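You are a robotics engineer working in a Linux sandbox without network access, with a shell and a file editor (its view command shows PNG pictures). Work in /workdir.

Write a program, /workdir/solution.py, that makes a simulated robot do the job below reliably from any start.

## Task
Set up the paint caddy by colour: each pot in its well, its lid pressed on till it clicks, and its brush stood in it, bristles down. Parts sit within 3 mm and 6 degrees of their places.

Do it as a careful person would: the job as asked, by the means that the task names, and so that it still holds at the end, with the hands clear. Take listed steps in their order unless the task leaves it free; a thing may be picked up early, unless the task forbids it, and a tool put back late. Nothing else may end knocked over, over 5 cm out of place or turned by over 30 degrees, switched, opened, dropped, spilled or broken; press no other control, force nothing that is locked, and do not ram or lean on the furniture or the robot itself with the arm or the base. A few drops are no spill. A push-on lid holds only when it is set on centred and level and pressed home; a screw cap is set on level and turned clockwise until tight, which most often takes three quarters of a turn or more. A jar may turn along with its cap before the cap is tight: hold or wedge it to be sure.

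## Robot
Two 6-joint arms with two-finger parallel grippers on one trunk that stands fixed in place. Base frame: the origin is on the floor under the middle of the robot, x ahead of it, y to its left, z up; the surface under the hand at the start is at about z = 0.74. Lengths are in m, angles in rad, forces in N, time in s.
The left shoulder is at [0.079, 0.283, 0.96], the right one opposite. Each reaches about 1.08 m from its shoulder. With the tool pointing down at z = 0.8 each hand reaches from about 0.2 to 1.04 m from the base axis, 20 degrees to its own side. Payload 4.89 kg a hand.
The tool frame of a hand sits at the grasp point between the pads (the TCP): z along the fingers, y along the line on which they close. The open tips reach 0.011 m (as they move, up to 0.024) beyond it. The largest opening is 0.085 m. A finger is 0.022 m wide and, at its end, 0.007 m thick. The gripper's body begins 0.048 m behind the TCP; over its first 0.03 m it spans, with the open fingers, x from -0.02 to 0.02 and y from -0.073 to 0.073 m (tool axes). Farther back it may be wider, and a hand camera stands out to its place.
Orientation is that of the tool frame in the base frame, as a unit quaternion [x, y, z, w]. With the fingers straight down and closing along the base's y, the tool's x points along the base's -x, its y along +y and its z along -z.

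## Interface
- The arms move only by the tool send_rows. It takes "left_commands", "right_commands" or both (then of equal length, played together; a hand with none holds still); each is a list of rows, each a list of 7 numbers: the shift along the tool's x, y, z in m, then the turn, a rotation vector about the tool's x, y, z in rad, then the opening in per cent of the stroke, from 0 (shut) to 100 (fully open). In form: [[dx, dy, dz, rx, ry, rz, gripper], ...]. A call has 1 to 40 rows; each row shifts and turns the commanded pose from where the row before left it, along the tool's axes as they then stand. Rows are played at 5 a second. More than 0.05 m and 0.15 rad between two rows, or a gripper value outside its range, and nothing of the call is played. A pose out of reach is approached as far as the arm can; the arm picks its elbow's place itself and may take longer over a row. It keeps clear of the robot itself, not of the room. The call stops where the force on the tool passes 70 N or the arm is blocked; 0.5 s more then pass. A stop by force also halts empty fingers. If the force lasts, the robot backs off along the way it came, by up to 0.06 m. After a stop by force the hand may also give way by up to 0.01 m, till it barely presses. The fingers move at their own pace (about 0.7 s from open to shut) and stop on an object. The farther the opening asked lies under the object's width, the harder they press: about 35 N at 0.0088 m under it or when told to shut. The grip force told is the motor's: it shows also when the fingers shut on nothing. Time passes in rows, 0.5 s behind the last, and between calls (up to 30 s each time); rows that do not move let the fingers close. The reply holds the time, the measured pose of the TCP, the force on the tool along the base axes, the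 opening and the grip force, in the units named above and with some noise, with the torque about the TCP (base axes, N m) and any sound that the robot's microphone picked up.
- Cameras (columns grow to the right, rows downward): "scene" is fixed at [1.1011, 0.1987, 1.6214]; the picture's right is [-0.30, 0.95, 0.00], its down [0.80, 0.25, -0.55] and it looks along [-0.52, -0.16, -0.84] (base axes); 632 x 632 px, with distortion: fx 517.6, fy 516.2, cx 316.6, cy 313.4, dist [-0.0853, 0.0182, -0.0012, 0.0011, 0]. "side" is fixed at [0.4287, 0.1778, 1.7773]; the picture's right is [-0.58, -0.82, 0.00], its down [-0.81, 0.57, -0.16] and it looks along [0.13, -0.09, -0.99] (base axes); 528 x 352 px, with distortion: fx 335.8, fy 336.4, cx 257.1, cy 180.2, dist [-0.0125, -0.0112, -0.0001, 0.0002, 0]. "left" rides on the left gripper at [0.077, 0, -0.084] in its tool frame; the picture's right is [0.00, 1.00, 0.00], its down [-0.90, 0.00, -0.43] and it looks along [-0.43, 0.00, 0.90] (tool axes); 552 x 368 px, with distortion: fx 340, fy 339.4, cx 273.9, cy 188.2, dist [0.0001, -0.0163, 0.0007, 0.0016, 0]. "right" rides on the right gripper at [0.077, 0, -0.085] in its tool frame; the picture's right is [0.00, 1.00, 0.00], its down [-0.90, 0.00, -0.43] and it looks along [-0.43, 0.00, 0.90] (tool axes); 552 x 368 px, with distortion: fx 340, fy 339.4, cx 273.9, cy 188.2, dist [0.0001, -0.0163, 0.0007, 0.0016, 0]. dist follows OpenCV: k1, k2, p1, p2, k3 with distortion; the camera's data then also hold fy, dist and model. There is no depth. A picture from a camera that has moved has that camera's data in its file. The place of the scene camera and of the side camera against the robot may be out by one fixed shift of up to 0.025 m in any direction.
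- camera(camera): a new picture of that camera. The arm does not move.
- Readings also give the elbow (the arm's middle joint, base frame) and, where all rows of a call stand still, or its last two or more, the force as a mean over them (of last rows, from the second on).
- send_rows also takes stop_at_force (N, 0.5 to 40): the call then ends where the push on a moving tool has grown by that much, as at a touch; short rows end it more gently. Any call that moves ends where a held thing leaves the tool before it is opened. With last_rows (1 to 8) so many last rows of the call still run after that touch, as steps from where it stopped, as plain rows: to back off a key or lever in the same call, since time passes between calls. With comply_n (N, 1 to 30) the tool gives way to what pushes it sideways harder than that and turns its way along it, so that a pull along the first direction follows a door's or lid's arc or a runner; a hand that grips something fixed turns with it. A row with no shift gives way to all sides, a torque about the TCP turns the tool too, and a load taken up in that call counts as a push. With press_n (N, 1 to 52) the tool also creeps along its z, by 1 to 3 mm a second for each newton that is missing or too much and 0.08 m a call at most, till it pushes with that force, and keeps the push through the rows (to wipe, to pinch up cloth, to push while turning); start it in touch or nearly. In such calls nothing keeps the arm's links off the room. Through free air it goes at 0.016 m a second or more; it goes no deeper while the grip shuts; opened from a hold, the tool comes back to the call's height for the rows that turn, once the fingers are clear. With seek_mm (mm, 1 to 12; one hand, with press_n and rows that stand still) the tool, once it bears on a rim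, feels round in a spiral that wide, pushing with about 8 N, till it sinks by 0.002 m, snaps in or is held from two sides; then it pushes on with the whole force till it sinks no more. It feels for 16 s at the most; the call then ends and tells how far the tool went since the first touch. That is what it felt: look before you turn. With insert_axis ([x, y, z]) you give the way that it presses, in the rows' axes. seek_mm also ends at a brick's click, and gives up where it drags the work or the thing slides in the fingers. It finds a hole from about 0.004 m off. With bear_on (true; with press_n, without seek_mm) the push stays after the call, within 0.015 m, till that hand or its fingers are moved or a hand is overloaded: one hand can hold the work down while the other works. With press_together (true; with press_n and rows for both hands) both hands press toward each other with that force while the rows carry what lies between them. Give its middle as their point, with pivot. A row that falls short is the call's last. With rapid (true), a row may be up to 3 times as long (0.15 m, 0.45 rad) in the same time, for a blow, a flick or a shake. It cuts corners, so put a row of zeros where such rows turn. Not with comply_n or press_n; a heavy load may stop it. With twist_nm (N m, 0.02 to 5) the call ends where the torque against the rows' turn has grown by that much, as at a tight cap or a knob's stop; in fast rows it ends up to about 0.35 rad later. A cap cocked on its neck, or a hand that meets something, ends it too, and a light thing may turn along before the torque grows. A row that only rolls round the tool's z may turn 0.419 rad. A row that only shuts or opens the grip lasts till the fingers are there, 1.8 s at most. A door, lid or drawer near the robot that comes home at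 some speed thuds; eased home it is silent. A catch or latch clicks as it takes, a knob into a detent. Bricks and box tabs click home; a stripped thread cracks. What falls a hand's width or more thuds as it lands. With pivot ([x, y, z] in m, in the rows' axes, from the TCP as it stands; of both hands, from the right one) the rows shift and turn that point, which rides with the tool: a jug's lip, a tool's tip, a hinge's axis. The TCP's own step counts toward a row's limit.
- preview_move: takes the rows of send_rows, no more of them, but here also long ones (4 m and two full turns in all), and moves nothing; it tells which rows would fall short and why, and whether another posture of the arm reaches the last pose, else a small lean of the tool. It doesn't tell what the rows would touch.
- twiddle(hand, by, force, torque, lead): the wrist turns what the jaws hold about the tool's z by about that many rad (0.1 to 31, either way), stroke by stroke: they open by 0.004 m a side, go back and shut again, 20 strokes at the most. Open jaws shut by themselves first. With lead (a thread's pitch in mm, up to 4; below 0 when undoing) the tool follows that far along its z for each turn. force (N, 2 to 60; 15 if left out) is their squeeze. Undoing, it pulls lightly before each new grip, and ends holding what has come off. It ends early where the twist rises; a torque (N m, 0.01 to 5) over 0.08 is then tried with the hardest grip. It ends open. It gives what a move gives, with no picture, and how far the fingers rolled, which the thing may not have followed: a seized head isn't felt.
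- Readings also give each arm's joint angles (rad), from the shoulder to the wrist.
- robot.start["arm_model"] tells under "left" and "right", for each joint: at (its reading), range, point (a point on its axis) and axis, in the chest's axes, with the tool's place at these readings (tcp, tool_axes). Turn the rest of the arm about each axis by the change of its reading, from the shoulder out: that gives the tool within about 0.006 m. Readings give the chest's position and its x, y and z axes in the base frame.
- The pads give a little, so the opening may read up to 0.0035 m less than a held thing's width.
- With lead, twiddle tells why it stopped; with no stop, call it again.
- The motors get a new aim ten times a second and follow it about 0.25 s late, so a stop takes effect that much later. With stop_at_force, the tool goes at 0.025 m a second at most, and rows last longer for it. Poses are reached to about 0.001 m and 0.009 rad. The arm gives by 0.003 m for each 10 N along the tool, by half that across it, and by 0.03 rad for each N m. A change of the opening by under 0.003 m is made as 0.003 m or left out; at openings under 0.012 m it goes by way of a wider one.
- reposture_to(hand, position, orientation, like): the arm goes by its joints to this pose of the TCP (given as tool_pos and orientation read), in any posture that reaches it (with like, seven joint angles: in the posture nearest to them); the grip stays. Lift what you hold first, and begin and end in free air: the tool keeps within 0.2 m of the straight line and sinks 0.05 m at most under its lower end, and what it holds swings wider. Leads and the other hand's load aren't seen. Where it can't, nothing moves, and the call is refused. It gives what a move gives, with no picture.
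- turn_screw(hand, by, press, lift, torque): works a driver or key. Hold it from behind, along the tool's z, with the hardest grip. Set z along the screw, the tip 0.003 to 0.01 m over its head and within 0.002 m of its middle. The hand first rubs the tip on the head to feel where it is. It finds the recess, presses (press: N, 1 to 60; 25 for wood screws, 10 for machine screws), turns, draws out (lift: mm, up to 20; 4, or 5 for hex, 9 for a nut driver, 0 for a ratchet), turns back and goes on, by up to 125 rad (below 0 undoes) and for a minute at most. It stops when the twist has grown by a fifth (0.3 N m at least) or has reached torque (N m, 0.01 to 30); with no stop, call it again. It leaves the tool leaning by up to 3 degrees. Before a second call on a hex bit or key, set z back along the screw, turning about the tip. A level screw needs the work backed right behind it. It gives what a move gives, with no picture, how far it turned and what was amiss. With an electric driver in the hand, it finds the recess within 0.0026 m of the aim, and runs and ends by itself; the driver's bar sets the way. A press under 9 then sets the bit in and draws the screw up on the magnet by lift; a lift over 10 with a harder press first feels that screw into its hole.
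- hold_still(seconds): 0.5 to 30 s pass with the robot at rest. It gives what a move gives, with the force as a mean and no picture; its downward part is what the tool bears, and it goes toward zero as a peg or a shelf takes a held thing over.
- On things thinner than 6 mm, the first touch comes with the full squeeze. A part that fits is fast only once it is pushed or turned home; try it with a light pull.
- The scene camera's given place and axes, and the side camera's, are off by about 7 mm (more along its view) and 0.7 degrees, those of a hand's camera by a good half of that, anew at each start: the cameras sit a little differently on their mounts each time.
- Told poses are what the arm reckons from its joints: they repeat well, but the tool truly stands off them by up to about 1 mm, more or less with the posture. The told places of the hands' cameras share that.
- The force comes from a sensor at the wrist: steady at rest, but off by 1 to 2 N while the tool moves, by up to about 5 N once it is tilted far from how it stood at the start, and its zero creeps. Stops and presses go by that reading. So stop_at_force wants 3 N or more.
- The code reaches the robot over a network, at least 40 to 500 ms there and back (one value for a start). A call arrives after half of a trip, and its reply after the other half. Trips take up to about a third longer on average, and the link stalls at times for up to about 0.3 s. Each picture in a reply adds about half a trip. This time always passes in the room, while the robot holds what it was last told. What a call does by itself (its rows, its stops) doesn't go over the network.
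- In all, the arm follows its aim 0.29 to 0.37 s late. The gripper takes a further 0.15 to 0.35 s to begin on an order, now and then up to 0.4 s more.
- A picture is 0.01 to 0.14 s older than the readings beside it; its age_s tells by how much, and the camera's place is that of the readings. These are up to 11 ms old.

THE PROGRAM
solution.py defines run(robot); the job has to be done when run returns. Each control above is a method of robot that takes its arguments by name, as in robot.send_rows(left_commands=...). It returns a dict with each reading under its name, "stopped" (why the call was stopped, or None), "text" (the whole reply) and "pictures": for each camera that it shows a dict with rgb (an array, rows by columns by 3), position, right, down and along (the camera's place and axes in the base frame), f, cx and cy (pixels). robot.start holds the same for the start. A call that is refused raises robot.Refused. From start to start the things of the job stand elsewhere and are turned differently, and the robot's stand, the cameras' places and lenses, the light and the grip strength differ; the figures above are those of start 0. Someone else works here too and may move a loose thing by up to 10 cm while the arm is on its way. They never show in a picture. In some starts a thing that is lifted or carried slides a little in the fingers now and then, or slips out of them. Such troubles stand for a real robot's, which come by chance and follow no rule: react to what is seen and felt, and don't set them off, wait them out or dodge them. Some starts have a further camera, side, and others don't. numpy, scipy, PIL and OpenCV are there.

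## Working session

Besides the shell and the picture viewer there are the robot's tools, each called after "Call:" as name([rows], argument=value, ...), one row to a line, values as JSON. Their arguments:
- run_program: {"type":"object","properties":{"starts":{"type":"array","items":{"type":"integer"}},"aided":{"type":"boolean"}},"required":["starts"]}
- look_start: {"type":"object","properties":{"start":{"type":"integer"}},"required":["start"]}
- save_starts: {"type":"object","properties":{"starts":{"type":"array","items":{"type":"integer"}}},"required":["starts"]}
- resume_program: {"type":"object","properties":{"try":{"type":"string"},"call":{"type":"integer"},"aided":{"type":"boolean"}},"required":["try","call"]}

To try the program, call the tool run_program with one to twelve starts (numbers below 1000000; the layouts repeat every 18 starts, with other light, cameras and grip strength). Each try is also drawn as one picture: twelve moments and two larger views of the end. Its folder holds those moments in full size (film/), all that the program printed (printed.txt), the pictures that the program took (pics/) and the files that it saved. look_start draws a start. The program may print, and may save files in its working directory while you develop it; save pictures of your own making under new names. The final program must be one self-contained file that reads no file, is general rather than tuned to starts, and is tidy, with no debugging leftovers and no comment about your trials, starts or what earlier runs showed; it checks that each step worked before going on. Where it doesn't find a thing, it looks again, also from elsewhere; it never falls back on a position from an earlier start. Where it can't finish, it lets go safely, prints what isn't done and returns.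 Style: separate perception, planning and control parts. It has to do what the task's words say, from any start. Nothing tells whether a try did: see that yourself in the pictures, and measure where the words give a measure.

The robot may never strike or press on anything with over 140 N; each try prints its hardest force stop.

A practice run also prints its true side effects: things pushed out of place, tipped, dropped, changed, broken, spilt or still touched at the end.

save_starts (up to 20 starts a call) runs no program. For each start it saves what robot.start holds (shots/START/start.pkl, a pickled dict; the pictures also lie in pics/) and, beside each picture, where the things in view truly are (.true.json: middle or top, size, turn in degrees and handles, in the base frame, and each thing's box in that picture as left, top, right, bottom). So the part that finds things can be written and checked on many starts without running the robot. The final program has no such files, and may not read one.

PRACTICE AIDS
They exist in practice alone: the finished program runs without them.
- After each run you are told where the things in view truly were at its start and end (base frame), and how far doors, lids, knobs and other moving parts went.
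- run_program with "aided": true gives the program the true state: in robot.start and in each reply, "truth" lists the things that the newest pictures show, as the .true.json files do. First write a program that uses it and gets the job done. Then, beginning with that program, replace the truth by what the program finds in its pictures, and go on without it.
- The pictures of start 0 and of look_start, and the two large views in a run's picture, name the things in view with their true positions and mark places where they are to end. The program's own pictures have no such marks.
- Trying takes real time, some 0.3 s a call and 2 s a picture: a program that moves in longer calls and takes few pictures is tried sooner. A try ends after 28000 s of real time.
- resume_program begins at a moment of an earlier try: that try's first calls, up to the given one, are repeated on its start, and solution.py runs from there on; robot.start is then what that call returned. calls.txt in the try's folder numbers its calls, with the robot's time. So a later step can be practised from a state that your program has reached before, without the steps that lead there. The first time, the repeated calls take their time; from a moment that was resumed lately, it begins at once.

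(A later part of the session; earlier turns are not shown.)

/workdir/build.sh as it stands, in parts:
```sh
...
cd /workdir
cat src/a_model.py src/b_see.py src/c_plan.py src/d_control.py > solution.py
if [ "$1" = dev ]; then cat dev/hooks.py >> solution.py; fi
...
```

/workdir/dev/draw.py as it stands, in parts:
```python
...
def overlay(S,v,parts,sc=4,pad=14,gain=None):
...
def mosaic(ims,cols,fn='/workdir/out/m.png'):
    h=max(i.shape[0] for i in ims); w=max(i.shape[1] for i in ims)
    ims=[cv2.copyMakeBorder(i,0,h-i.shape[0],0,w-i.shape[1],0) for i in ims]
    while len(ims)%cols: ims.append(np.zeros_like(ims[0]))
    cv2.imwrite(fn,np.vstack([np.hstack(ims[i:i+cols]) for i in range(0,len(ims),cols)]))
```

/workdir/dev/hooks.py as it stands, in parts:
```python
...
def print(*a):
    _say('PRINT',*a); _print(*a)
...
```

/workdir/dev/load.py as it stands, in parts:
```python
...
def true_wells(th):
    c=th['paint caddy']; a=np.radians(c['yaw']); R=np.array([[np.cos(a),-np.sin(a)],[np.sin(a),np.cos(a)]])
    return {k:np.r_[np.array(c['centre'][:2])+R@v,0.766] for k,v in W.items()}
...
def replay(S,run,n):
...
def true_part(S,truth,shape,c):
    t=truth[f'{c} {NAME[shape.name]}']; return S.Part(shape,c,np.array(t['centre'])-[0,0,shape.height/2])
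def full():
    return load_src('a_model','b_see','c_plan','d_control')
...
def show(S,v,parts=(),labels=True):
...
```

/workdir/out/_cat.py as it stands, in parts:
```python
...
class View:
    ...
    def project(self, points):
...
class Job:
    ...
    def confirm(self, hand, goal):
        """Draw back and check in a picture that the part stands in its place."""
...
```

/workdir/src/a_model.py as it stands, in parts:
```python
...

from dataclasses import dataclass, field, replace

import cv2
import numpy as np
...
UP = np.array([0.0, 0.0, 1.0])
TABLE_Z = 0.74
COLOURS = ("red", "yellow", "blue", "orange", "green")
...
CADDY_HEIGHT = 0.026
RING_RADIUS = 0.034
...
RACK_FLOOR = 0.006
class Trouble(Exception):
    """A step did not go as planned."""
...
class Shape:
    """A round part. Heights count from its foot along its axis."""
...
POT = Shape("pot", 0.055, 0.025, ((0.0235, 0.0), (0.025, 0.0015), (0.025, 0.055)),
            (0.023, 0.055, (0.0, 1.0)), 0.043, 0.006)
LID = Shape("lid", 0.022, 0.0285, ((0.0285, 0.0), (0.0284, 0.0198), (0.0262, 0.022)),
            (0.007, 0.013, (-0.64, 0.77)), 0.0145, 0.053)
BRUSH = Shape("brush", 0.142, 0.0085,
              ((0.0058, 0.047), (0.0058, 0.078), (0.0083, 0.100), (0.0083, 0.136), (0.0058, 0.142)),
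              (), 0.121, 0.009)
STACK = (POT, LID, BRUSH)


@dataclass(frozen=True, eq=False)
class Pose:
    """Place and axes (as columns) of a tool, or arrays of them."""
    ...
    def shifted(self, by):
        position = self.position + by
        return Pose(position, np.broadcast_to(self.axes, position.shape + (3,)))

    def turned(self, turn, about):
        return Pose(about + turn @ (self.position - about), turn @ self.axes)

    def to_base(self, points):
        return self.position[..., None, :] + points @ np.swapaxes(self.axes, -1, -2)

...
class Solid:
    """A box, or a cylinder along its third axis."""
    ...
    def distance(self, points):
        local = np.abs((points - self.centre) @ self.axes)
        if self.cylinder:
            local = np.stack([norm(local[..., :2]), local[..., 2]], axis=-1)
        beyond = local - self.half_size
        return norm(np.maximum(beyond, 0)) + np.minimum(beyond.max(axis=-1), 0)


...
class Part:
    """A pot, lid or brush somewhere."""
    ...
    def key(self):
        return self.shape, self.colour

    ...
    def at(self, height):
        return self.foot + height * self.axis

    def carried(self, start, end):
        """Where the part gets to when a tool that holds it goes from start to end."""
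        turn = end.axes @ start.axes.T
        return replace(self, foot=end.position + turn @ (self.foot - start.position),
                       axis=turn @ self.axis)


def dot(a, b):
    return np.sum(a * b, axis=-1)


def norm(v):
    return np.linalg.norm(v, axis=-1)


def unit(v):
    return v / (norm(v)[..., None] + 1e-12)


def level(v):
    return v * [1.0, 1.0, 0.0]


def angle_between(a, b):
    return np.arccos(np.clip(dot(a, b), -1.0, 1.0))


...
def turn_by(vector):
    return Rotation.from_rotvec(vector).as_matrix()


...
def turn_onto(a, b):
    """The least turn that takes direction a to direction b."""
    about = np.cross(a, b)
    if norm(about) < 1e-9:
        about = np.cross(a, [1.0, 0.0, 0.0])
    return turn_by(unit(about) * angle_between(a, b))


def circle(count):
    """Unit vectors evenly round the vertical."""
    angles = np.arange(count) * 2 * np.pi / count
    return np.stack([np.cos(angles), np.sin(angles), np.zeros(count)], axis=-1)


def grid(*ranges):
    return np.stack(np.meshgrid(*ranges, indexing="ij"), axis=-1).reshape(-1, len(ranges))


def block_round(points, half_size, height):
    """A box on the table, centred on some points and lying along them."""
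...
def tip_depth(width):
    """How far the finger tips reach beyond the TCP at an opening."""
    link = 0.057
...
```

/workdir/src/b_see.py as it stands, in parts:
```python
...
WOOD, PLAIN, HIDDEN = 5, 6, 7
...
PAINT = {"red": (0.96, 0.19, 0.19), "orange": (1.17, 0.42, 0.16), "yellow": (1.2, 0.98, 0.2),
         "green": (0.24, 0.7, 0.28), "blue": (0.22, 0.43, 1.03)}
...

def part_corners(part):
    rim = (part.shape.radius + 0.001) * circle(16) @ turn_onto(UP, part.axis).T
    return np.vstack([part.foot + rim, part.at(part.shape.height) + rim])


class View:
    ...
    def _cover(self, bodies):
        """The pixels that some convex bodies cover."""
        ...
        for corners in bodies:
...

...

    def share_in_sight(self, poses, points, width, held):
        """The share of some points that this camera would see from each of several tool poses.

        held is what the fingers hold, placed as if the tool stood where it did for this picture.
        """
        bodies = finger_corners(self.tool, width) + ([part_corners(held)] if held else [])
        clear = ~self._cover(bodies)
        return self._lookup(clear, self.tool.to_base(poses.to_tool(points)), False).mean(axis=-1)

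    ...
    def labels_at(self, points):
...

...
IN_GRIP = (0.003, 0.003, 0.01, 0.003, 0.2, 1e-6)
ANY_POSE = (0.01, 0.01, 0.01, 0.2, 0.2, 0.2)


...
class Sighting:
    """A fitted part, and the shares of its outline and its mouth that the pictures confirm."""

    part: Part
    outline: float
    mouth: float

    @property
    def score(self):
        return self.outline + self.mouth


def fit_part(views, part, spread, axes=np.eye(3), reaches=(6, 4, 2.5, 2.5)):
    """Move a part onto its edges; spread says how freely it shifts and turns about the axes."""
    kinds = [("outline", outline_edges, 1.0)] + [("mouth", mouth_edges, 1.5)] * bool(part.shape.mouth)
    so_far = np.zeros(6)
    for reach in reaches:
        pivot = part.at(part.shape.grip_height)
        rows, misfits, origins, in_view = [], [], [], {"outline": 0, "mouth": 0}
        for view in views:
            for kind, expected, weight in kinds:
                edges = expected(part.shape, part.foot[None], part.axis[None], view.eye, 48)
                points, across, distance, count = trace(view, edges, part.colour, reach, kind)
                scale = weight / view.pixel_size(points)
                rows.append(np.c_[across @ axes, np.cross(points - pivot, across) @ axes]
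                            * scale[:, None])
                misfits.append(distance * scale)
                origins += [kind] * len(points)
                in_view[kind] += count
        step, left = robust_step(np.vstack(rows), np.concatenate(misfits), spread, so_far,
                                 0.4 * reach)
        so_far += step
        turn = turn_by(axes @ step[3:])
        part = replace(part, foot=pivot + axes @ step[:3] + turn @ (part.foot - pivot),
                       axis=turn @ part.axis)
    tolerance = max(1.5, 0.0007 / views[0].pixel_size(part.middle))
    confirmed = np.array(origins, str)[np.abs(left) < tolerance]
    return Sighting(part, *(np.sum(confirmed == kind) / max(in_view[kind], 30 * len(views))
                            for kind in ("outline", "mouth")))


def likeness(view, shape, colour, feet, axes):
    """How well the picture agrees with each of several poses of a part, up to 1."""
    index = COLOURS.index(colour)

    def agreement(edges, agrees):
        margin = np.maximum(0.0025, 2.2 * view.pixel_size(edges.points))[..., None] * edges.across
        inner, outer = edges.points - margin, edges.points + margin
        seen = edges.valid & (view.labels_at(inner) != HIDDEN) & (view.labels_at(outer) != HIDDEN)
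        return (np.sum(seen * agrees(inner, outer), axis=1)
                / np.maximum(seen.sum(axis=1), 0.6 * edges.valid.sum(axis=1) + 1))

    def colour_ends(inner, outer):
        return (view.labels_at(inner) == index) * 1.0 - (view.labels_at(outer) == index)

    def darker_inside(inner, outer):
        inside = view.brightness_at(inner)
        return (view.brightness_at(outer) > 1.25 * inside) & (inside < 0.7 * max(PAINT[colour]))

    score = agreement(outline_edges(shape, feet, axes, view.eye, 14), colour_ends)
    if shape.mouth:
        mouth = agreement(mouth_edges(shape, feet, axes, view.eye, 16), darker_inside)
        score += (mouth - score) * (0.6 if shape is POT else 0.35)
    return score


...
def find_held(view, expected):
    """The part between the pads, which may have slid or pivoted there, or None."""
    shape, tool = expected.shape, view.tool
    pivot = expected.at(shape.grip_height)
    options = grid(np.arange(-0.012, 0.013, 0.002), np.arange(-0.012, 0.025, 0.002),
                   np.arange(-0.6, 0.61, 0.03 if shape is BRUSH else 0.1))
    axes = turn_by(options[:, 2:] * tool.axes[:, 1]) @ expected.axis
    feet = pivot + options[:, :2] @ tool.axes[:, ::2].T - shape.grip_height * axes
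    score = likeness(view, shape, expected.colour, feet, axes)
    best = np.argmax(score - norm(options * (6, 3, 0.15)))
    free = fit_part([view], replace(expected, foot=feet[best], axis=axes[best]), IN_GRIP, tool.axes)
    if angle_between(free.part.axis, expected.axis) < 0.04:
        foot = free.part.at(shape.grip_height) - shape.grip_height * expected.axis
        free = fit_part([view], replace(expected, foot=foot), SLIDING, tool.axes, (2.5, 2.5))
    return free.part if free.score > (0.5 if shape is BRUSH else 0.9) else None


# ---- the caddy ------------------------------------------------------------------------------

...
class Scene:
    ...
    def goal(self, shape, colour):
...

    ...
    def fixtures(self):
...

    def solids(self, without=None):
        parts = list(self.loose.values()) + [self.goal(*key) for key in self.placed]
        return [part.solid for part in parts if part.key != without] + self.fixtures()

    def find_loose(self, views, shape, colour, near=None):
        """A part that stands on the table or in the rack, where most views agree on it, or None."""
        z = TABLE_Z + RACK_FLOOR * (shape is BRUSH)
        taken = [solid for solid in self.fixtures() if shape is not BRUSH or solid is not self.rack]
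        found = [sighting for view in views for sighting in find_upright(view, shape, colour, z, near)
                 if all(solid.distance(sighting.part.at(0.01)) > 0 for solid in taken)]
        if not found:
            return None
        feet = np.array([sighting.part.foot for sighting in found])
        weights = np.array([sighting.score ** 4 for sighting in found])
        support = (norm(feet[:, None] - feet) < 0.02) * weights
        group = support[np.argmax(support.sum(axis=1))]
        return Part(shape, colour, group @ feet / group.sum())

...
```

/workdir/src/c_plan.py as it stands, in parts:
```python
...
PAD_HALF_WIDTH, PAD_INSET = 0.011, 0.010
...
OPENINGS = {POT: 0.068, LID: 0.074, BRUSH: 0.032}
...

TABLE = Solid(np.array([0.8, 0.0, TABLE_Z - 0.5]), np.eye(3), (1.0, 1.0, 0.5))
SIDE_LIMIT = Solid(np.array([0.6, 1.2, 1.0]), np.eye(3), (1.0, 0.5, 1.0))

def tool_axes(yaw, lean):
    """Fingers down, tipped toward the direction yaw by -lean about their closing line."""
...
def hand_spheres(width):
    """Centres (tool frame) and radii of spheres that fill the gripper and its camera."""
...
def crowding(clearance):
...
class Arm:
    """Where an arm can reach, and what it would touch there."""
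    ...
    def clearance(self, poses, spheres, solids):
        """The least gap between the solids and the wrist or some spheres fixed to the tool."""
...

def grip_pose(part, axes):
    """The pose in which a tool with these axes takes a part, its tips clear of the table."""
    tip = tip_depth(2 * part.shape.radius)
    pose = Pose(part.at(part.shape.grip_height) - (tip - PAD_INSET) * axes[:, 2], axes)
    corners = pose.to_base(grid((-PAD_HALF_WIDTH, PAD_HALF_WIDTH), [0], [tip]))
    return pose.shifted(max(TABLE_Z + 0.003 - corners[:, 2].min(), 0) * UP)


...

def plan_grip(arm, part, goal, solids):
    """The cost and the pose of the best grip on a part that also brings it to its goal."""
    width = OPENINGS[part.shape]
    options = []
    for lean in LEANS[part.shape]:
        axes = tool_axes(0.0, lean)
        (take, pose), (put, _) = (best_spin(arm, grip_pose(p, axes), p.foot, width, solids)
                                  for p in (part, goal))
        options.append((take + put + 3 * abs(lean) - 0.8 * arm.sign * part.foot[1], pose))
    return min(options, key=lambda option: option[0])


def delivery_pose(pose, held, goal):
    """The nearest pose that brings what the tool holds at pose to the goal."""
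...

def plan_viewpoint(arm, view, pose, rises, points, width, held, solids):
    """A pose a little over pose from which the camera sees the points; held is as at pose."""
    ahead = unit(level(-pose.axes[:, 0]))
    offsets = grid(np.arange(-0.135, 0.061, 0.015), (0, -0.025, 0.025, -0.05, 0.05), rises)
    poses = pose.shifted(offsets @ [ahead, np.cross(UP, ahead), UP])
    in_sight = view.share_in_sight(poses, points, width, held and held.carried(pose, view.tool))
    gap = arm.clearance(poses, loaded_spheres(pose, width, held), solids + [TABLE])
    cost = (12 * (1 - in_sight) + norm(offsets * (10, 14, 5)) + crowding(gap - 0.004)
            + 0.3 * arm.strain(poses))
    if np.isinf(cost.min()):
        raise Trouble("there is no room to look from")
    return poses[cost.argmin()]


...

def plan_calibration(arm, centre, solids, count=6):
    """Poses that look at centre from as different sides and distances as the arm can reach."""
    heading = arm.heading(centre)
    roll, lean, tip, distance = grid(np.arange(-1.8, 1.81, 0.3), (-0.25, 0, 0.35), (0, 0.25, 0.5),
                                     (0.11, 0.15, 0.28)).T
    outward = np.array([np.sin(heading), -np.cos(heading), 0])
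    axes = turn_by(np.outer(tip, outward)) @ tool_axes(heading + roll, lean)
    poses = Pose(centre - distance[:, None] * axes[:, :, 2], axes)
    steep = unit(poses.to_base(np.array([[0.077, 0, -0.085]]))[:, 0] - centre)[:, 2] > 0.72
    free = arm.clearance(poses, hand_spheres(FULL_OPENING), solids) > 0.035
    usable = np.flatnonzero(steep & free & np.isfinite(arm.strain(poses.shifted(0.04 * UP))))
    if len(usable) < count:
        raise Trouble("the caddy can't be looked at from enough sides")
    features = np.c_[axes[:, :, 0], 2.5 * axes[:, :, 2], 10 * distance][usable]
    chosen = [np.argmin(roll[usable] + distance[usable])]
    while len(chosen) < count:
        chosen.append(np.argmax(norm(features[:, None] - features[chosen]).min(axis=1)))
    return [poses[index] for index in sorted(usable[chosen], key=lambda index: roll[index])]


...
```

View /workdir/out/m.png

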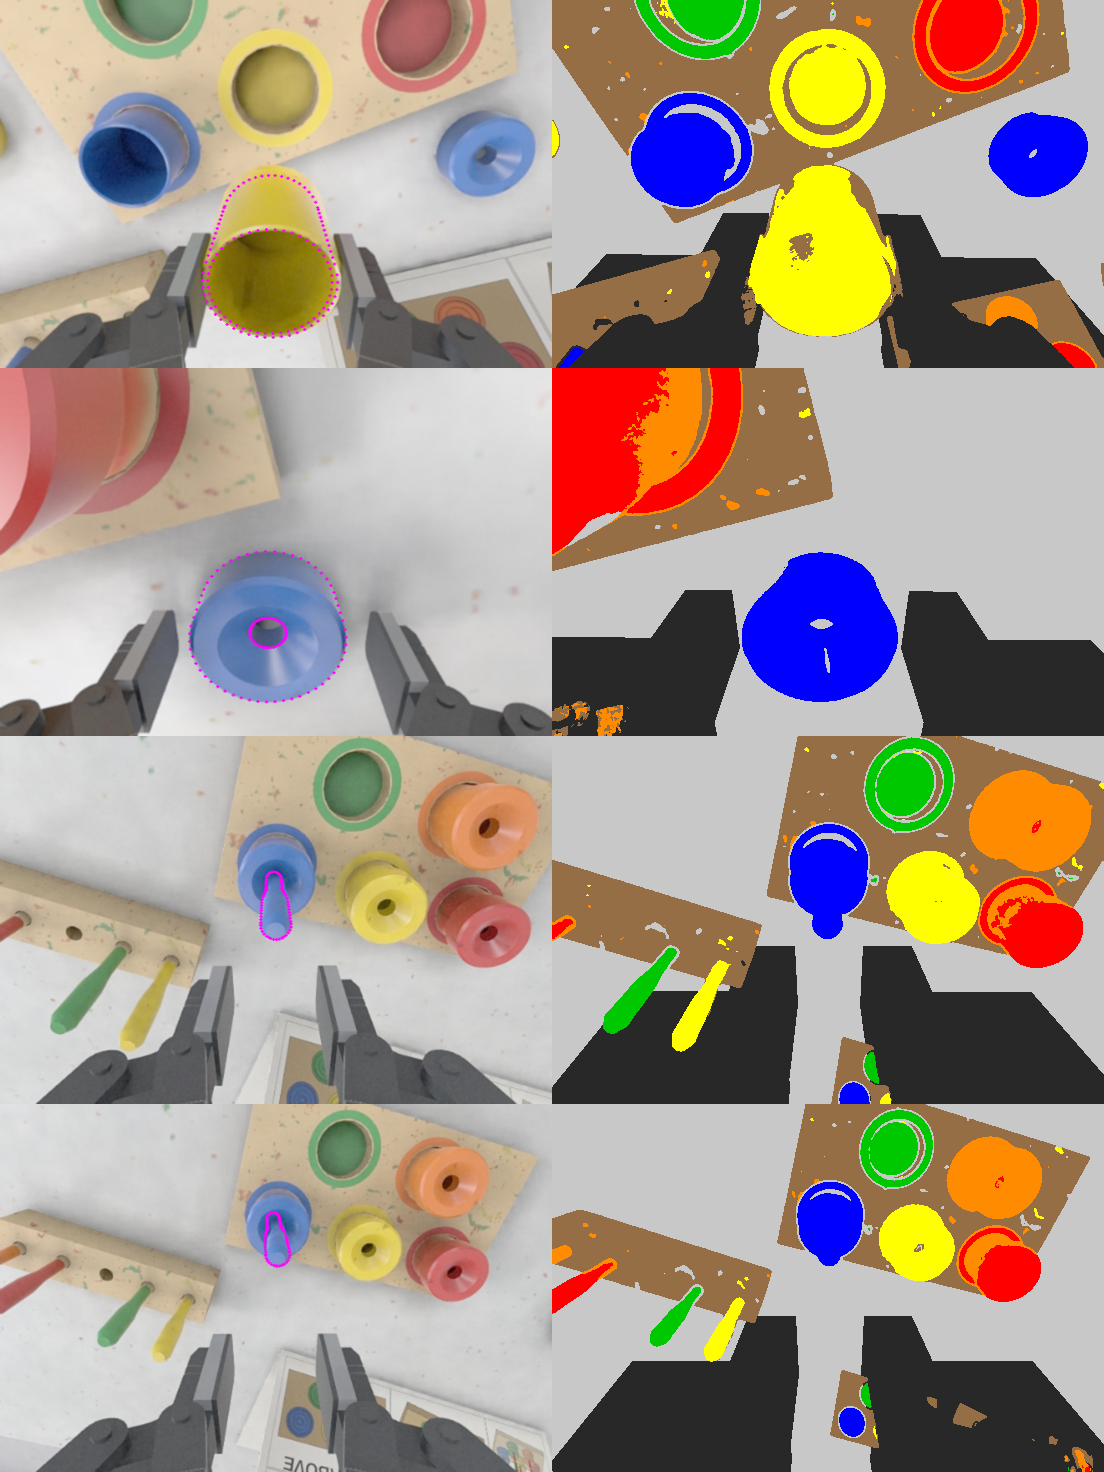

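```bash
cd /workdir; cp -r src src_v1; python - <<'EOF'
import re
def sub(f,a,b,n=1):
    s=open(f).read(); assert s.count(a)>=1,(f,a); open(f,'w').write(s.replace(a,b) if n==0 else s.replace(a,b,n))
A='src/a_model.py'; B='src/b_see.py'
sub(A,"from dataclasses import","from copy import copy\nfrom dataclasses import")
sub(A,'''STACK = (POT, LID, BRUSH)
''','''STACK = (POT, LID, BRUSH)
RING = Shape("ring", 0.0, RING_RADIUS, (), (), 0.0, CADDY_HEIGHT)
''')
sub(A,'''    @property
    def solid(self):''','''    @property
    def lowest(self):
        ends = min(self.foot[2], self.at(self.shape.height)[2])
        return max(ends - self.shape.radius * np.sin(self.tilt), TABLE_Z)

    @property
    def solid(self):''')
sub(A,'''    def carried(self, start, end):''','''    def matches(self, other, shift, turn):
        return norm(self.middle - other.middle) < shift and angle_between(self.axis, other.axis) < turn

    def carried(self, start, end):''')

sub(B,'''def part_corners(part):
    rim = (part.shape.radius + 0.001) * circle(16) @ turn_onto(UP, part.axis).T
    return np.vstack([part.foot + rim, part.at(part.shape.height) + rim])
''','''def part_corners(part, margin=0.001):
    rim = (part.shape.radius + margin) * circle(16) @ turn_onto(UP, part.axis).T
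    return np.vstack([part.at(-margin) + rim, part.at(part.shape.height + margin) + rim])
''')
sub(B,'''    def share_in_sight(''','''    def ignoring(self, parts, colour):
        """A copy that hides these parts, except where colour clearly lies in front of them."""
        bodies = [part_corners(part, 0.003) for part in parts]
        alike = [body for body, part in zip(bodies, parts)
                 if norm(unit(np.array(PAINT[part.colour])) - unit(np.array(PAINT[colour]))) < 0.2]
        hidden = self._cover(alike) | self._cover(bodies) & (self.labels != COLOURS.index(colour))
        view = copy(self)
        view.labels = np.where(hidden, HIDDEN, self.labels)
        return view

    def share_in_sight(''')
sub(B,'''ANY_POSE = (0.01, 0.01, 0.01, 0.2, 0.2, 0.2)
''','''RESTING = (0.004, 0.004, 0.0005, 0.01, 0.01, 0.05)
ANY_POSE = (0.01, 0.01, 0.01, 0.2, 0.2, 0.2)
''')
sub(B,'''    """A fitted part, and the shares of its outline and its mouth that the pictures confirm."""

    part: Part
    outline: float
    mouth: float
''','''    """A fitted part, and the shares of its edges that the pictures confirm or should have shown."""

    part: Part
    outline: float
    mouth: float
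    mouth_missing: float
''')
sub(B,'''    return Sighting(part, *(np.sum(confirmed == kind) / max(in_view[kind], 30 * len(views))
                            for kind in ("outline", "mouth")))
''','''    outline, mouth = (np.sum(confirmed == kind) for kind in ("outline", "mouth"))
    mouth_due = max(in_view["mouth"], 30)
    return Sighting(part, outline / max(in_view["outline"], 30), mouth / mouth_due,
                    (in_view["mouth"] - mouth) / mouth_due)
''')
sub(B,'''def likeness(view, shape, colour, feet, axes):''','''def likeness(view, shape, colour, feet, axes, slack=0.0025):''')
sub(B,'''np.maximum(0.0025, 2.2 * view.pixel_size''','''np.maximum(slack, 2.2 * view.pixel_size''')
sub(B,'''    free = fit_part([view], replace(expected, foot=feet[best], axis=axes[best]), IN_GRIP, tool.axes)
''','''    kept, moved = (fit_part([view], start, IN_GRIP, tool.axes, (8, 6, 4, 4, 2.5, 2.5))
                   for start in (expected, replace(expected, foot=feet[best], axis=axes[best])))
    free = moved if moved.score > kept.score + 0.05 else kept
''')
sub(B,'''# ---- the caddy ---''','''# ---- parts that have fallen -----------------------------------------------------------------

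def colour_cloud(views, colour, places):
    """Those of the places that the views agree on showing in a colour, in the clearest clump."""
    votes = np.zeros(len(places))
    for view in views:
        labels = view.labels_at(places)
        votes += np.where(labels == COLOURS.index(colour), 1.0, -1.5 * (labels != HIDDEN))
    places, votes = places[votes >= 2], votes[votes >= 2]
    if len(places) < 8:
        return None
    best = places[votes >= votes.max() - 0.5]
    heart = best[np.argmin(norm(best - np.median(best, axis=0)))]
    return places[(norm(places - heart) < 0.07) & (votes >= 0.5 * votes.max())]


def guess_poses(views, shape, colour, cloud, count=1200):
    """The likeliest pose of a part that fills a cloud of places, and the same turned end over end."""
    random = np.random.default_rng(0)
    heart_height = 0.1 if shape is BRUSH else shape.height / 2
    hearts = cloud.mean(axis=0) + random.normal(0, (0.004, 0.004, 0.008), (count, 3))
    axes = unit(random.normal(size=(count, 3)))
    if shape is BRUSH:
        along = np.linalg.svd(cloud - cloud.mean(axis=0), full_matrices=False)[2][0]
        axes = unit(0.3 * axes + np.sign(axes[:, :1]) * along)
    for slack in shape.radius * np.array([0.4, 0.3, 0.25, 0.2, 0.15, 0.1, 0.1]):
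        feet = hearts - heart_height * axes
        score = sum(likeness(view, shape, colour, feet, axes, max(slack, 0.0025)) for view in views)
        best = np.argsort(-score)[:count // 20]
        part = Part(shape, colour, feet[best[0]], axes[best[0]])
        parents = random.choice(best, count)
        hearts = hearts[parents] + random.normal(0, 0.3 * max(slack, 0.004), (count, 3))
        axes = unit(axes[parents] + random.normal(0, 12 * slack, (count, 3)))
    low, high = shape.profile[0][1], shape.profile[-1][1]
    return [part, replace(part, foot=part.at(low + high), axis=-part.axis)]


def locate(views, guesses):
    """The sighting that the views bear out best, starting from some guessed poses, or None."""
    sightings = [fit_part(views, guess, ANY_POSE, reaches=(8, 6, 4, 2.5, 2.5)) for guess in guesses]
    best = max(sightings, key=lambda sighting: sighting.score - sighting.mouth_missing)
    return best if best.outline > 0.4 and best.mouth_missing < 0.45 else None


# ---- the caddy ---''')
EOF
grep -n "class Scene" -A100 src/b_see.py | head -5; grep -n "survey" runs/012_start0/trace.txt | head -4; sed -n 290,330p runs/012_start0/trace.txt | grep cam
```

```text
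608:class Scene:
609-    """What is known of the things on the table."""
610-
611-    def __init__(self):
612-        self.loose = {}
5:survey
245:survey
292:survey
322:survey
  #237 cam left
  #239 cam left
  #241 cam left
  #243 cam left
  #245 cam left
  #250 cam right
  #252 cam right
  #254 cam right
  #257 cam right
  #259 cam right
  #263 cam right
  #265 cam right
  #267 cam right
```

```bash
cd /workdir; python - <<'EOF'
def sub(f,a,b,n=1):
    s=open(f).read(); assert s.count(a)>=1,(f,a); open(f,'w').write(s.replace(a,b,n))
B='src/b_see.py'; C='src/c_plan.py'
sub(B,'''    """What is known of the things on the table."""

    def __init__(self):
        self.loose = {}
        self.placed = set()
''','''    """What is known of the things on the table.

    A part is loose (upright on the table or in the rack), astray (in any other pose), placed,
    or none of these: then it is held, or its whereabouts are unknown.
    """

    def __init__(self):
        self.loose, self.astray, self.placed = {}, {}, set()
''')
sub(B,'''    def solids(self, without=None):
        parts = list(self.loose.values()) + [self.goal(*key) for key in self.placed]
        return [part.solid for part in parts if part.key != without] + self.fixtures()
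''','''    def parts(self, without=None):
        parts = [*self.loose.values(), *self.astray.values(), *(self.goal(*k) for k in self.placed)]
        return [part for part in parts if part.key != without]

    def solids(self, without=None):
        return [part.solid for part in self.parts(without)] + self.fixtures()

    def knows(self, key):
        return any(part.key == key for part in self.parts())

    def forget(self, key):
        self.loose.pop(key, None)
        self.astray.pop(key, None)
        self.placed.discard(key)

    def note(self, part):
        """File a part by the pose in which it was seen. A lid counts as placed only by its click."""
        standing = Part(*part.key, level(part.middle) + rest_height(part.shape) * UP)
        self.forget(part.key)
        if part.shape is not LID and part.matches(self.goal(*part.key), 0.004, 0.1):
            self.placed.add(part.key)
        elif part.matches(standing, 0.003, 0.1):
            self.loose[part.key] = standing
        else:
            self.astray[part.key] = part

    def isolate(self, views, key):
        """The views with the rings and all other known parts hidden."""
        known = self.parts(key) + [Part(RING, colour, well) for colour, well in self.wells.items()]
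        return [view.ignoring(known, key[1]) for view in views]

    def unexplained(self, views, key, places):
        """The places that show in a part's colour though nothing known is there, or None."""
        for solid in self.fixtures():
            places = places[solid.distance(places) > 0]
        return colour_cloud(self.isolate(views, key), key[1], places)

    def find_roughly(self, views, key):
        """About where a part is, in whatever pose, or None."""
        cloud = self.unexplained(views, key, grid(np.arange(0.3, 1.15, 0.007),
                                                  np.arange(-0.7, 0.7, 0.007),
                                                  TABLE_Z + np.arange(0.005, 0.12, 0.007)))
        return None if cloud is None else cloud.mean(axis=0)

    def find_exactly(self, views, key, near):
        """The pose of a part that several close views show near a place, or None."""
        span = np.arange(-0.09, 0.09, 0.003)
        cloud = self.unexplained(views, key, grid(near[0] + span, near[1] + span,
                                                  TABLE_Z + np.arange(0.002, 0.15, 0.003)))
        views = self.isolate(views, key)
        sighting = None if cloud is None else locate(views, guess_poses(views, *key, cloud))
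        return sighting and sighting.part
''')
sub(B,'''        z = TABLE_Z + RACK_FLOOR * (shape is BRUSH)
        taken''','''        z = rest_height(shape)
        taken''')
sub(B,'''class Scene:''','''def rest_height(shape):
    return TABLE_Z + RACK_FLOOR * (shape is BRUSH)


class Scene:''')

sub(C,'''
TABLE = Solid(''','''STEEPEST_LEAN = 0.92
STRAY_GRIP_HEIGHTS = {POT: (0.032,), LID: (0.011,), BRUSH: (0.121, 0.105, 0.07)}

TABLE = Solid(''')
s=open(C).read()
i=s.index('def grip_pose('); j=s.index('def plan_grip(')
s=s[:i]+'''def grip_pose(part, axes, height=None):
    """The pose in which a tool with these axes takes a part at a height along it.

    The tips stay clear of what the part rests on, and of what its foot may be stood on.
    """
    tip = tip_depth(2 * part.shape.radius)
    pose = Pose(part.at(height or part.shape.grip_height) - (tip - PAD_INSET) * axes[:, 2], axes)
    floors = [(part.foot, part.axis)] * int(slant(pose, part) < 1.2) + [(part.lowest * UP, UP)]
    for origin, normal in floors:
        corners = pose.to_base(grid((-PAD_HALF_WIDTH, PAD_HALF_WIDTH), [0], [tip]))
        pose = pose.shifted(max(0.0028 - dot(corners - origin, normal).min(), 0) * normal)
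    return pose


def slant(pose, part):
    """How far the tool is from coming straight onto the part's top."""
    return angle_between(-pose.axes[:, 2], part.axis)


def spins(pose, about):
    return pose.turned(turn_by(np.outer(np.arange(48) * np.pi / 24, UP)), about)


def awkwardness(arm, poses, width, solids):
    """How hard it is for the open hand to come down to each of these poses and to leave it."""
    spheres = hand_spheres(width)
    gap = np.min([arm.clearance(poses.shifted(rise * UP), spheres, solids)
                  for rise in (0, 0.012, 0.025, 0.05, 0.08)], axis=0)
    strain = np.maximum(arm.strain(poses), arm.strain(poses.shifted(0.11 * UP)))
    cost = crowding(gap) + strain + 0.5 * np.isinf(arm.strain(poses.shifted(0.17 * UP)))
    return np.where(arm.clearance(poses, spheres, [TABLE]) > 0.002, cost, np.inf)


def best_spin(arm, pose, about, width, solids):
    """The cost and the pose of the least awkward turn of a pose about a vertical line."""
    poses = spins(pose, about)
    cost = awkwardness(arm, poses, width, solids)
    return cost.min(), poses[cost.argmin()]


'''+s[j:]
i=s.index('def plan_viewpoint(')
s=s[:i]+'''def stray_grips(arm, part, solids):
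    """Costs and poses of the grips on a part in any pose, with the pads closing on a level line."""
    width, options = OPENINGS[part.shape], []
    heading = np.arctan2(part.axis[1], part.axis[0])
    for lean, (rank, height) in product(np.linspace(-0.9, 0.9, 17),
                                        enumerate(STRAY_GRIP_HEIGHTS[part.shape])):
        for yaw in (heading, heading + np.pi):
            pose = grip_pose(part, tool_axes(yaw, lean), height)
            if arm.clearance(pose, hand_spheres(width), [part.solid]) < 0.002:
                continue
            if abs(part.axis[2]) > 0.995:
                cost, pose = best_spin(arm, pose, part.middle, width, solids)
            else:
                cost = awkwardness(arm, pose, width, solids)
            options.append((cost + abs(lean) + rank, pose))
    return sorted((option for option in options if np.isfinite(option[0])), key=lambda o: o[0])


def free_spot(arm, solids):
    """A place on the table with room round it that the arm reaches well."""
    spots = grid(np.arange(0.48, 0.8, 0.02), np.arange(-0.44, 0.45, 0.02), [TABLE_Z])
    room = np.min([solid.distance(spots + 0.02 * UP) for solid in solids], axis=0)
    return spots[np.argmax(np.minimum(room, 0.16) - 0.15 * norm(spots - (0.56, 0.3 * arm.sign, TABLE_Z)))]


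def plan_laying(arm, grip, part, spot, solids):
    """Lay a part on its side at a spot, turned so that it can then be taken from its top end.

    Gives the cost, the tool's pose and the part as it will lie.
    """
    shape, options = part.shape, []
    for axis in np.outer((1, -1), unit(np.cross(grip.axes[:, 1], UP))):
        lying = replace(part, foot=spot + shape.radius * UP - shape.height / 2 * axis, axis=axis)
        put = delivery_pose(grip, part, lying)
        if angle_between(put.axes[:, 2], -UP) > STEEPEST_LEAN:
            continue
        heading = np.arctan2(axis[1], axis[0])
        retakes = [grip_pose(lying, tool_axes(heading + turn, lean), STRAY_GRIP_HEIGHTS[shape][0])
                   for turn, lean in ((0, np.pi / 4), (np.pi, -np.pi / 4))]
        putting, *retaking = (awkwardness(arm, spins(pose, spot), OPENINGS[shape], solids)
                              for pose in [put] + retakes)
        cost = putting + np.min(retaking, axis=0)
        put = spins(put, spot)[cost.argmin()]
        options.append((cost.min(), put, delivered(grip, part, put)))
    return min(options, key=lambda option: option[0], default=(np.inf, None, None))


def plan_retrieval(arm, part, goal, solids):
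    """Plan to take up a stray part: to its goal at once, else to stand it, else to lay it anew.

    Gives the cost, the grip, and the tool's pose and the part's where it is set down on the way.
    """
    grips, spot = stray_grips(arm, part, solids), free_spot(arm, solids)
    shape, width = part.shape, OPENINGS[part.shape]
    standing = Part(*part.key, spot)
    options = []
    for take, grip in grips:
        angle = slant(grip, part)
        from_top = dot(grip.position - part.middle, part.axis) > 0.025
        if angle < (STEEPEST_LEAN * from_top if shape is BRUSH else 0.3):
            cost, _ = best_spin(arm, delivery_pose(grip, part, goal), goal.foot, width, solids)
            options.append((take + cost + 3 * angle, grip, None, None))
        elif angle < STEEPEST_LEAN and shape is not BRUSH:
            cost, put = best_spin(arm, delivery_pose(grip, part, standing), spot, width, solids)
            options.append((take + cost + 20, grip, put, standing))
    if all(np.isinf(option[0]) for option in options):
        for take, grip in [o for o in grips if abs(slant(o[1], part) - np.pi / 2) < STEEPEST_LEAN][:12]:
            cost, put, lying = plan_laying(arm, grip, part, spot, solids)
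            options.append((take + cost + 50, grip, put, lying))
    return min(options, key=lambda option: option[0], default=(np.inf, None, None, None))


'''.replace("delivered(grip, part, put)","part.carried(grip, put)")+s[i:]
s=s.replace('''def plan_calibration(arm, centre, solids, count=6):''','''def plan_look_round(arm, centre, solids, count):''').replace('''raise Trouble("the caddy can't be looked at from enough sides")''','''raise Trouble("a place can't be looked at from enough sides")''')
open(C,'w').write(s)
sub('src/a_model.py','from dataclasses import dataclass, field, replace\n','from dataclasses import dataclass, field, replace\nfrom itertools import product\n')
EOF
cd dev; cat > t14.py <<'EOF'
from load import *; from draw import *
S=full(); R='012_start0'
vs=[replay(S,R,n) for n in (237,239,241,243,245,250,252,254,257,259)]
tr={}
for v,_,t in vs: tr.update(t)
views=[v for v,_,_ in vs]
sc=S.Scene(); sc.wells=true_wells(tr)
for sh in S.STACK:
    for c in S.COLOURS:
        if (sh,c)!=(S.POT,'green'): sc.note(true_part(S,tr,sh,c))
sc.rack=S.block_round(np.array([sc.loose[S.BRUSH,c].foot for c in S.COLOURS]),S.RACK_HALF_SIZE,S.RACK_HEIGHT)
print(len(sc.loose),len(sc.placed),len(sc.astray),tr['green paint pot'])
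t=time.time(); r=sc.find_roughly(views,(S.POT,'green')); print(r,time.time()-t)
t=time.time(); p=sc.find_exactly(views[:5],(S.POT,'green'),r); print(p.middle,p.axis,time.time()-t)
mosaic([overlay(S,v,[(p,(255,0,255))]) for v in views[:3]],3)
for side in ('left','right'):
    t=time.time(); c,g,put,rest=S.plan_retrieval(S.Arm(side),p,sc.goal(*p.key),sc.solids()); print(side,c,time.time()-t)
    if g: print(g.position,g.axes[:,2],S.slant(g,p),put and (put.position,put.axes[:,2]),rest)
for sh in S.STACK:
  for c in S.COLOURS:
    k=(sh,c)
    if k==(S.POT,'green'): continue
    sc.astray[p.key]=p
    old=[q for q in sc.parts() if q.key==k][0]; sc.forget(k); r=sc.find_roughly(views,k); sc.note(old)
    print(old, None if r is None else np.round((r-old.middle)*1e3))
EOF
python t14.py
```

```text
10 4 0 {'name': 'green paint pot', 'centre': [0.686, 0.306, 0.765], 'size': [0.05, 0.05, 0.055], 'yaw': 139.0, 'tilt': 90, 'foot_top_z': [0.734, 0.796]}
[0.850375   0.02070833 0.78145833] 0.3499624729156494Traceback (most recent call last):
  File "/workdir/dev/t14.py", line 14, in <module>
    t=time.time(); p=sc.find_exactly(views[:5],(S.POT,'green'),r); print(p.middle,p.axis,time.time()-t)
                                                                         ^^^^^^^^
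AttributeError: 'NoneType' object has no attribute 'middle'
```

View /workdir/out/m.png

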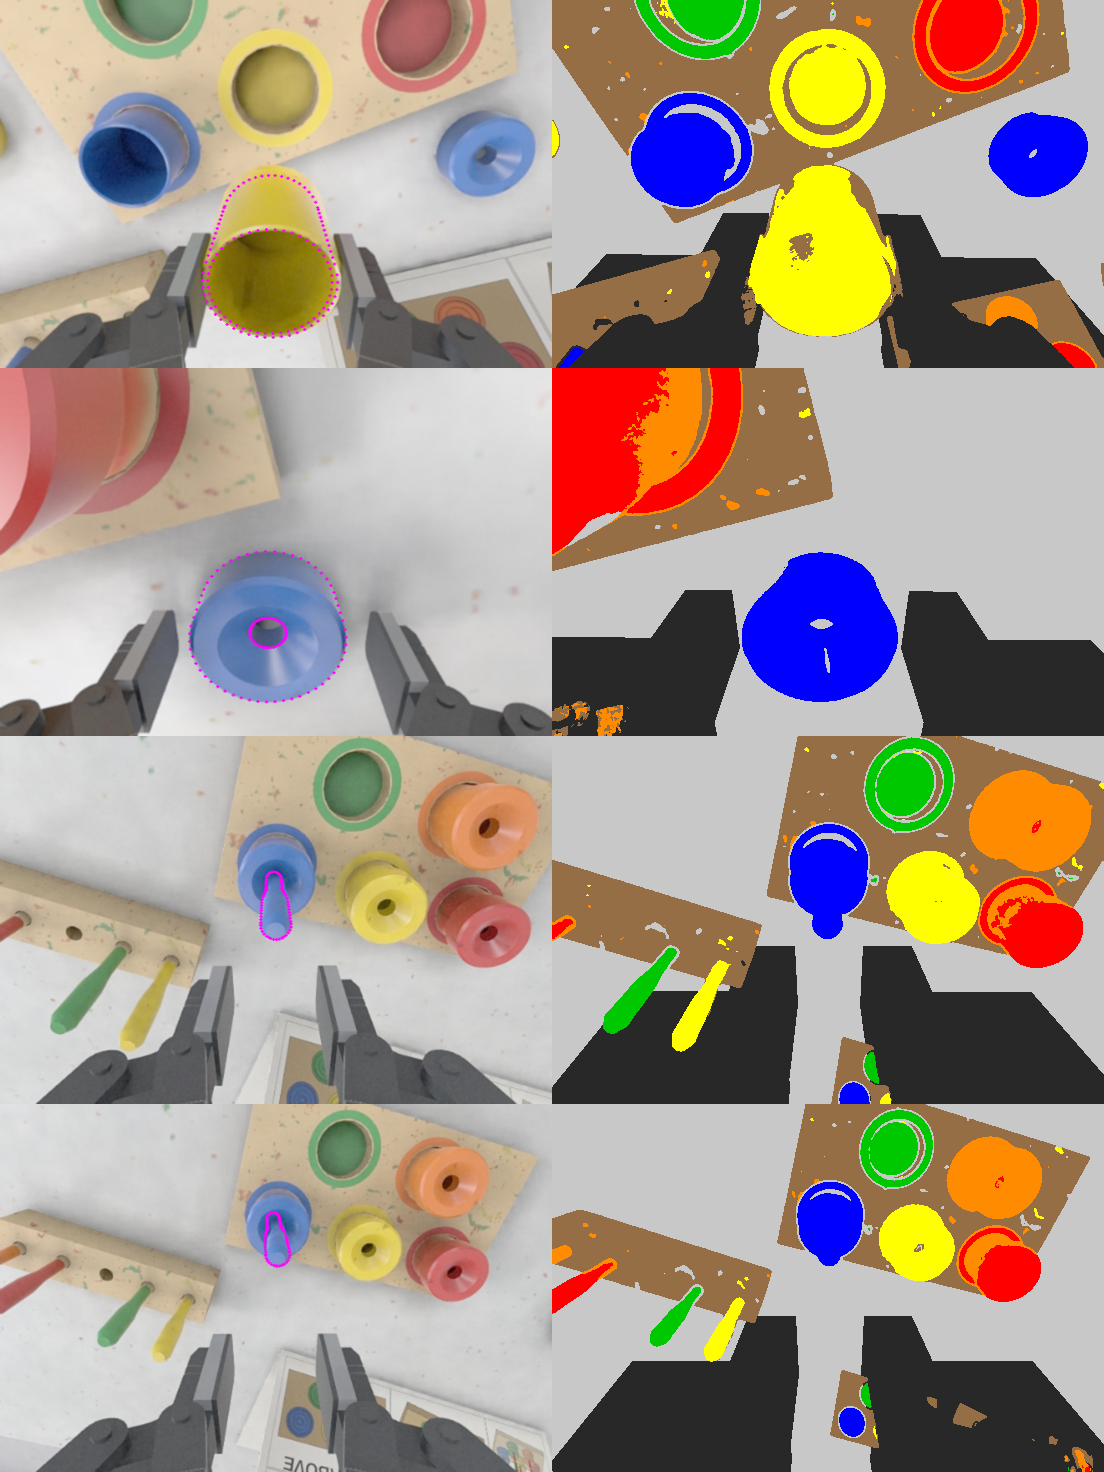

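```bash
cd /workdir; python - <<'EOF'
def sub(f,a,b,n=1):
    s=open(f).read(); assert s.count(a)>=1,(f,a); open(f,'w').write(s.replace(a,b,n))
B='src/b_see.py'
s=open(B).read()
i=s.index('def colour_cloud('); j=s.index('def guess_poses(')
s=s[:i]+'''def colour_clouds(views, colour, places):
    """Clumps of those places that the views agree on showing in a colour, the clearest first."""
    votes = np.zeros(len(places))
    for view in views:
        labels = view.labels_at(places)
        votes += np.where(labels == COLOURS.index(colour), 1.0, -1.5 * (labels != HIDDEN))
    places, votes = places[votes >= 2], votes[votes >= 2]
    clouds = []
    while len(places) and len(clouds) < 3:
        best = places[votes == votes.max()]
        near = norm(places - best[np.argmin(norm(best - np.median(best, axis=0)))]) < 0.075
        cloud = places[near & (votes >= 0.5 * votes.max())]
        if len(cloud) >= 10:
            clouds.append(cloud)
        places, votes = places[~near], votes[~near]
    return clouds


'''+s[j:]
i=s.index('    def unexplained('); j=s.index('    def find_loose(')
s=s[:i]+'''    def unexplained(self, views, key, places):
        """Clumps of the places that show in a part's colour though nothing known is there."""
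        for solid in self.fixtures():
            places = places[solid.distance(places) > 0.012 * (solid is self.card)]
        return colour_clouds(self.isolate(views, key), key[1], places)

    def find_roughly(self, views, key):
        """Places where a part may be, in whatever pose."""
        places = grid(np.arange(0.3, 1.15, 0.006), np.arange(-0.7, 0.7, 0.006),
                      TABLE_Z + np.arange(0.005, 0.12, 0.006))
        return [cloud.mean(axis=0) for cloud in self.unexplained(views, key, places)]

    def find_exactly(self, views, key, near):
        """The pose of a part that several close views show near a place, or None."""
        span = np.arange(-0.1, 0.1, 0.003)
        places = grid(near[0] + span, near[1] + span, TABLE_Z + np.arange(0.002, 0.15, 0.003))
        isolated = self.isolate(views, key)
        for cloud in self.unexplained(views, key, places):
            if norm(level(cloud.mean(axis=0) - near)) < 0.06:
                sighting = locate(isolated, guess_poses(isolated, *key, cloud))
                if sighting:
                    return sighting.part
        return None

'''+s[j:]
open(B,'w').write(s)
EOF
cd dev; python - <<'EOF'
s=open('t14.py').read()
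s=s.replace("print(len(sc.loose)","n=np.array([-0.86,0.1,0.5]); n=S.unit(n); a=S.unit(np.cross(S.UP,n)); sc.card=S.Solid(np.array([1.012,0.152,0.831]),np.column_stack([a,np.cross(n,a),n]),(0.22,0.23,0.1))\nprint(len(sc.loose)")
s=s.replace("(S.POT,'green'),r)","(S.POT,'green'),r[0])").replace("None if r is None else np.round((r-old.middle)*1e3)","[np.round((q-old.middle)*1e3).tolist() for q in r]")
open('t14.py','w').write(s)
EOF
python t14.py
```

```text
10 4 0 {'name': 'green paint pot', 'centre': [0.686, 0.306, 0.765], 'size': [0.05, 0.05, 0.055], 'yaw': 139.0, 'tilt': 90, 'foot_top_z': [0.734, 0.796]}
[array([0.842 , 0.02  , 0.7955]), array([0.86047059, 0.17705882, 0.799     ]), array([0.68460925, 0.30857841, 0.77992031])] 0.5244331359863281Traceback (most recent call last):
  File "/workdir/dev/t14.py", line 15, in <module>
    t=time.time(); p=sc.find_exactly(views[:5],(S.POT,'green'),r[0]); print(p.middle,p.axis,time.time()-t)
                                                                            ^^^^^^^^
AttributeError: 'NoneType' object has no attribute 'middle'
```

```bash
cd /workdir/dev; cat > t15.py <<'EOF'
exec(open('t14.py').read().split('t=time.time(); r=')[0])
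import cv2
iso=sc.isolate(views,(S.POT,'green')); r=sc.find_roughly(views,(S.POT,'green'))
print([sc.card.distance(q) for q in r])
ims=[]
for v in [iso[i] for i in (1,2,3,7)]:
    im=show(S,v)
    for q in r: cv2.circle(im,tuple(v.project(q).astype(int).tolist()),4,(255,0,255),1)
    ims.append(im)
mosaic(ims,1)
EOF
python t15.py
```

```text
10 4 0 {'name': 'green paint pot', 'centre': [0.686, 0.306, 0.765], 'size': [0.05, 0.05, 0.055], 'yaw': 139.0, 'tilt': 90, 'foot_top_z': [0.734, 0.796]}
[np.float64(0.015273056917190164), np.float64(0.01684454771737283), np.float64(0.17172838710251345)]
```

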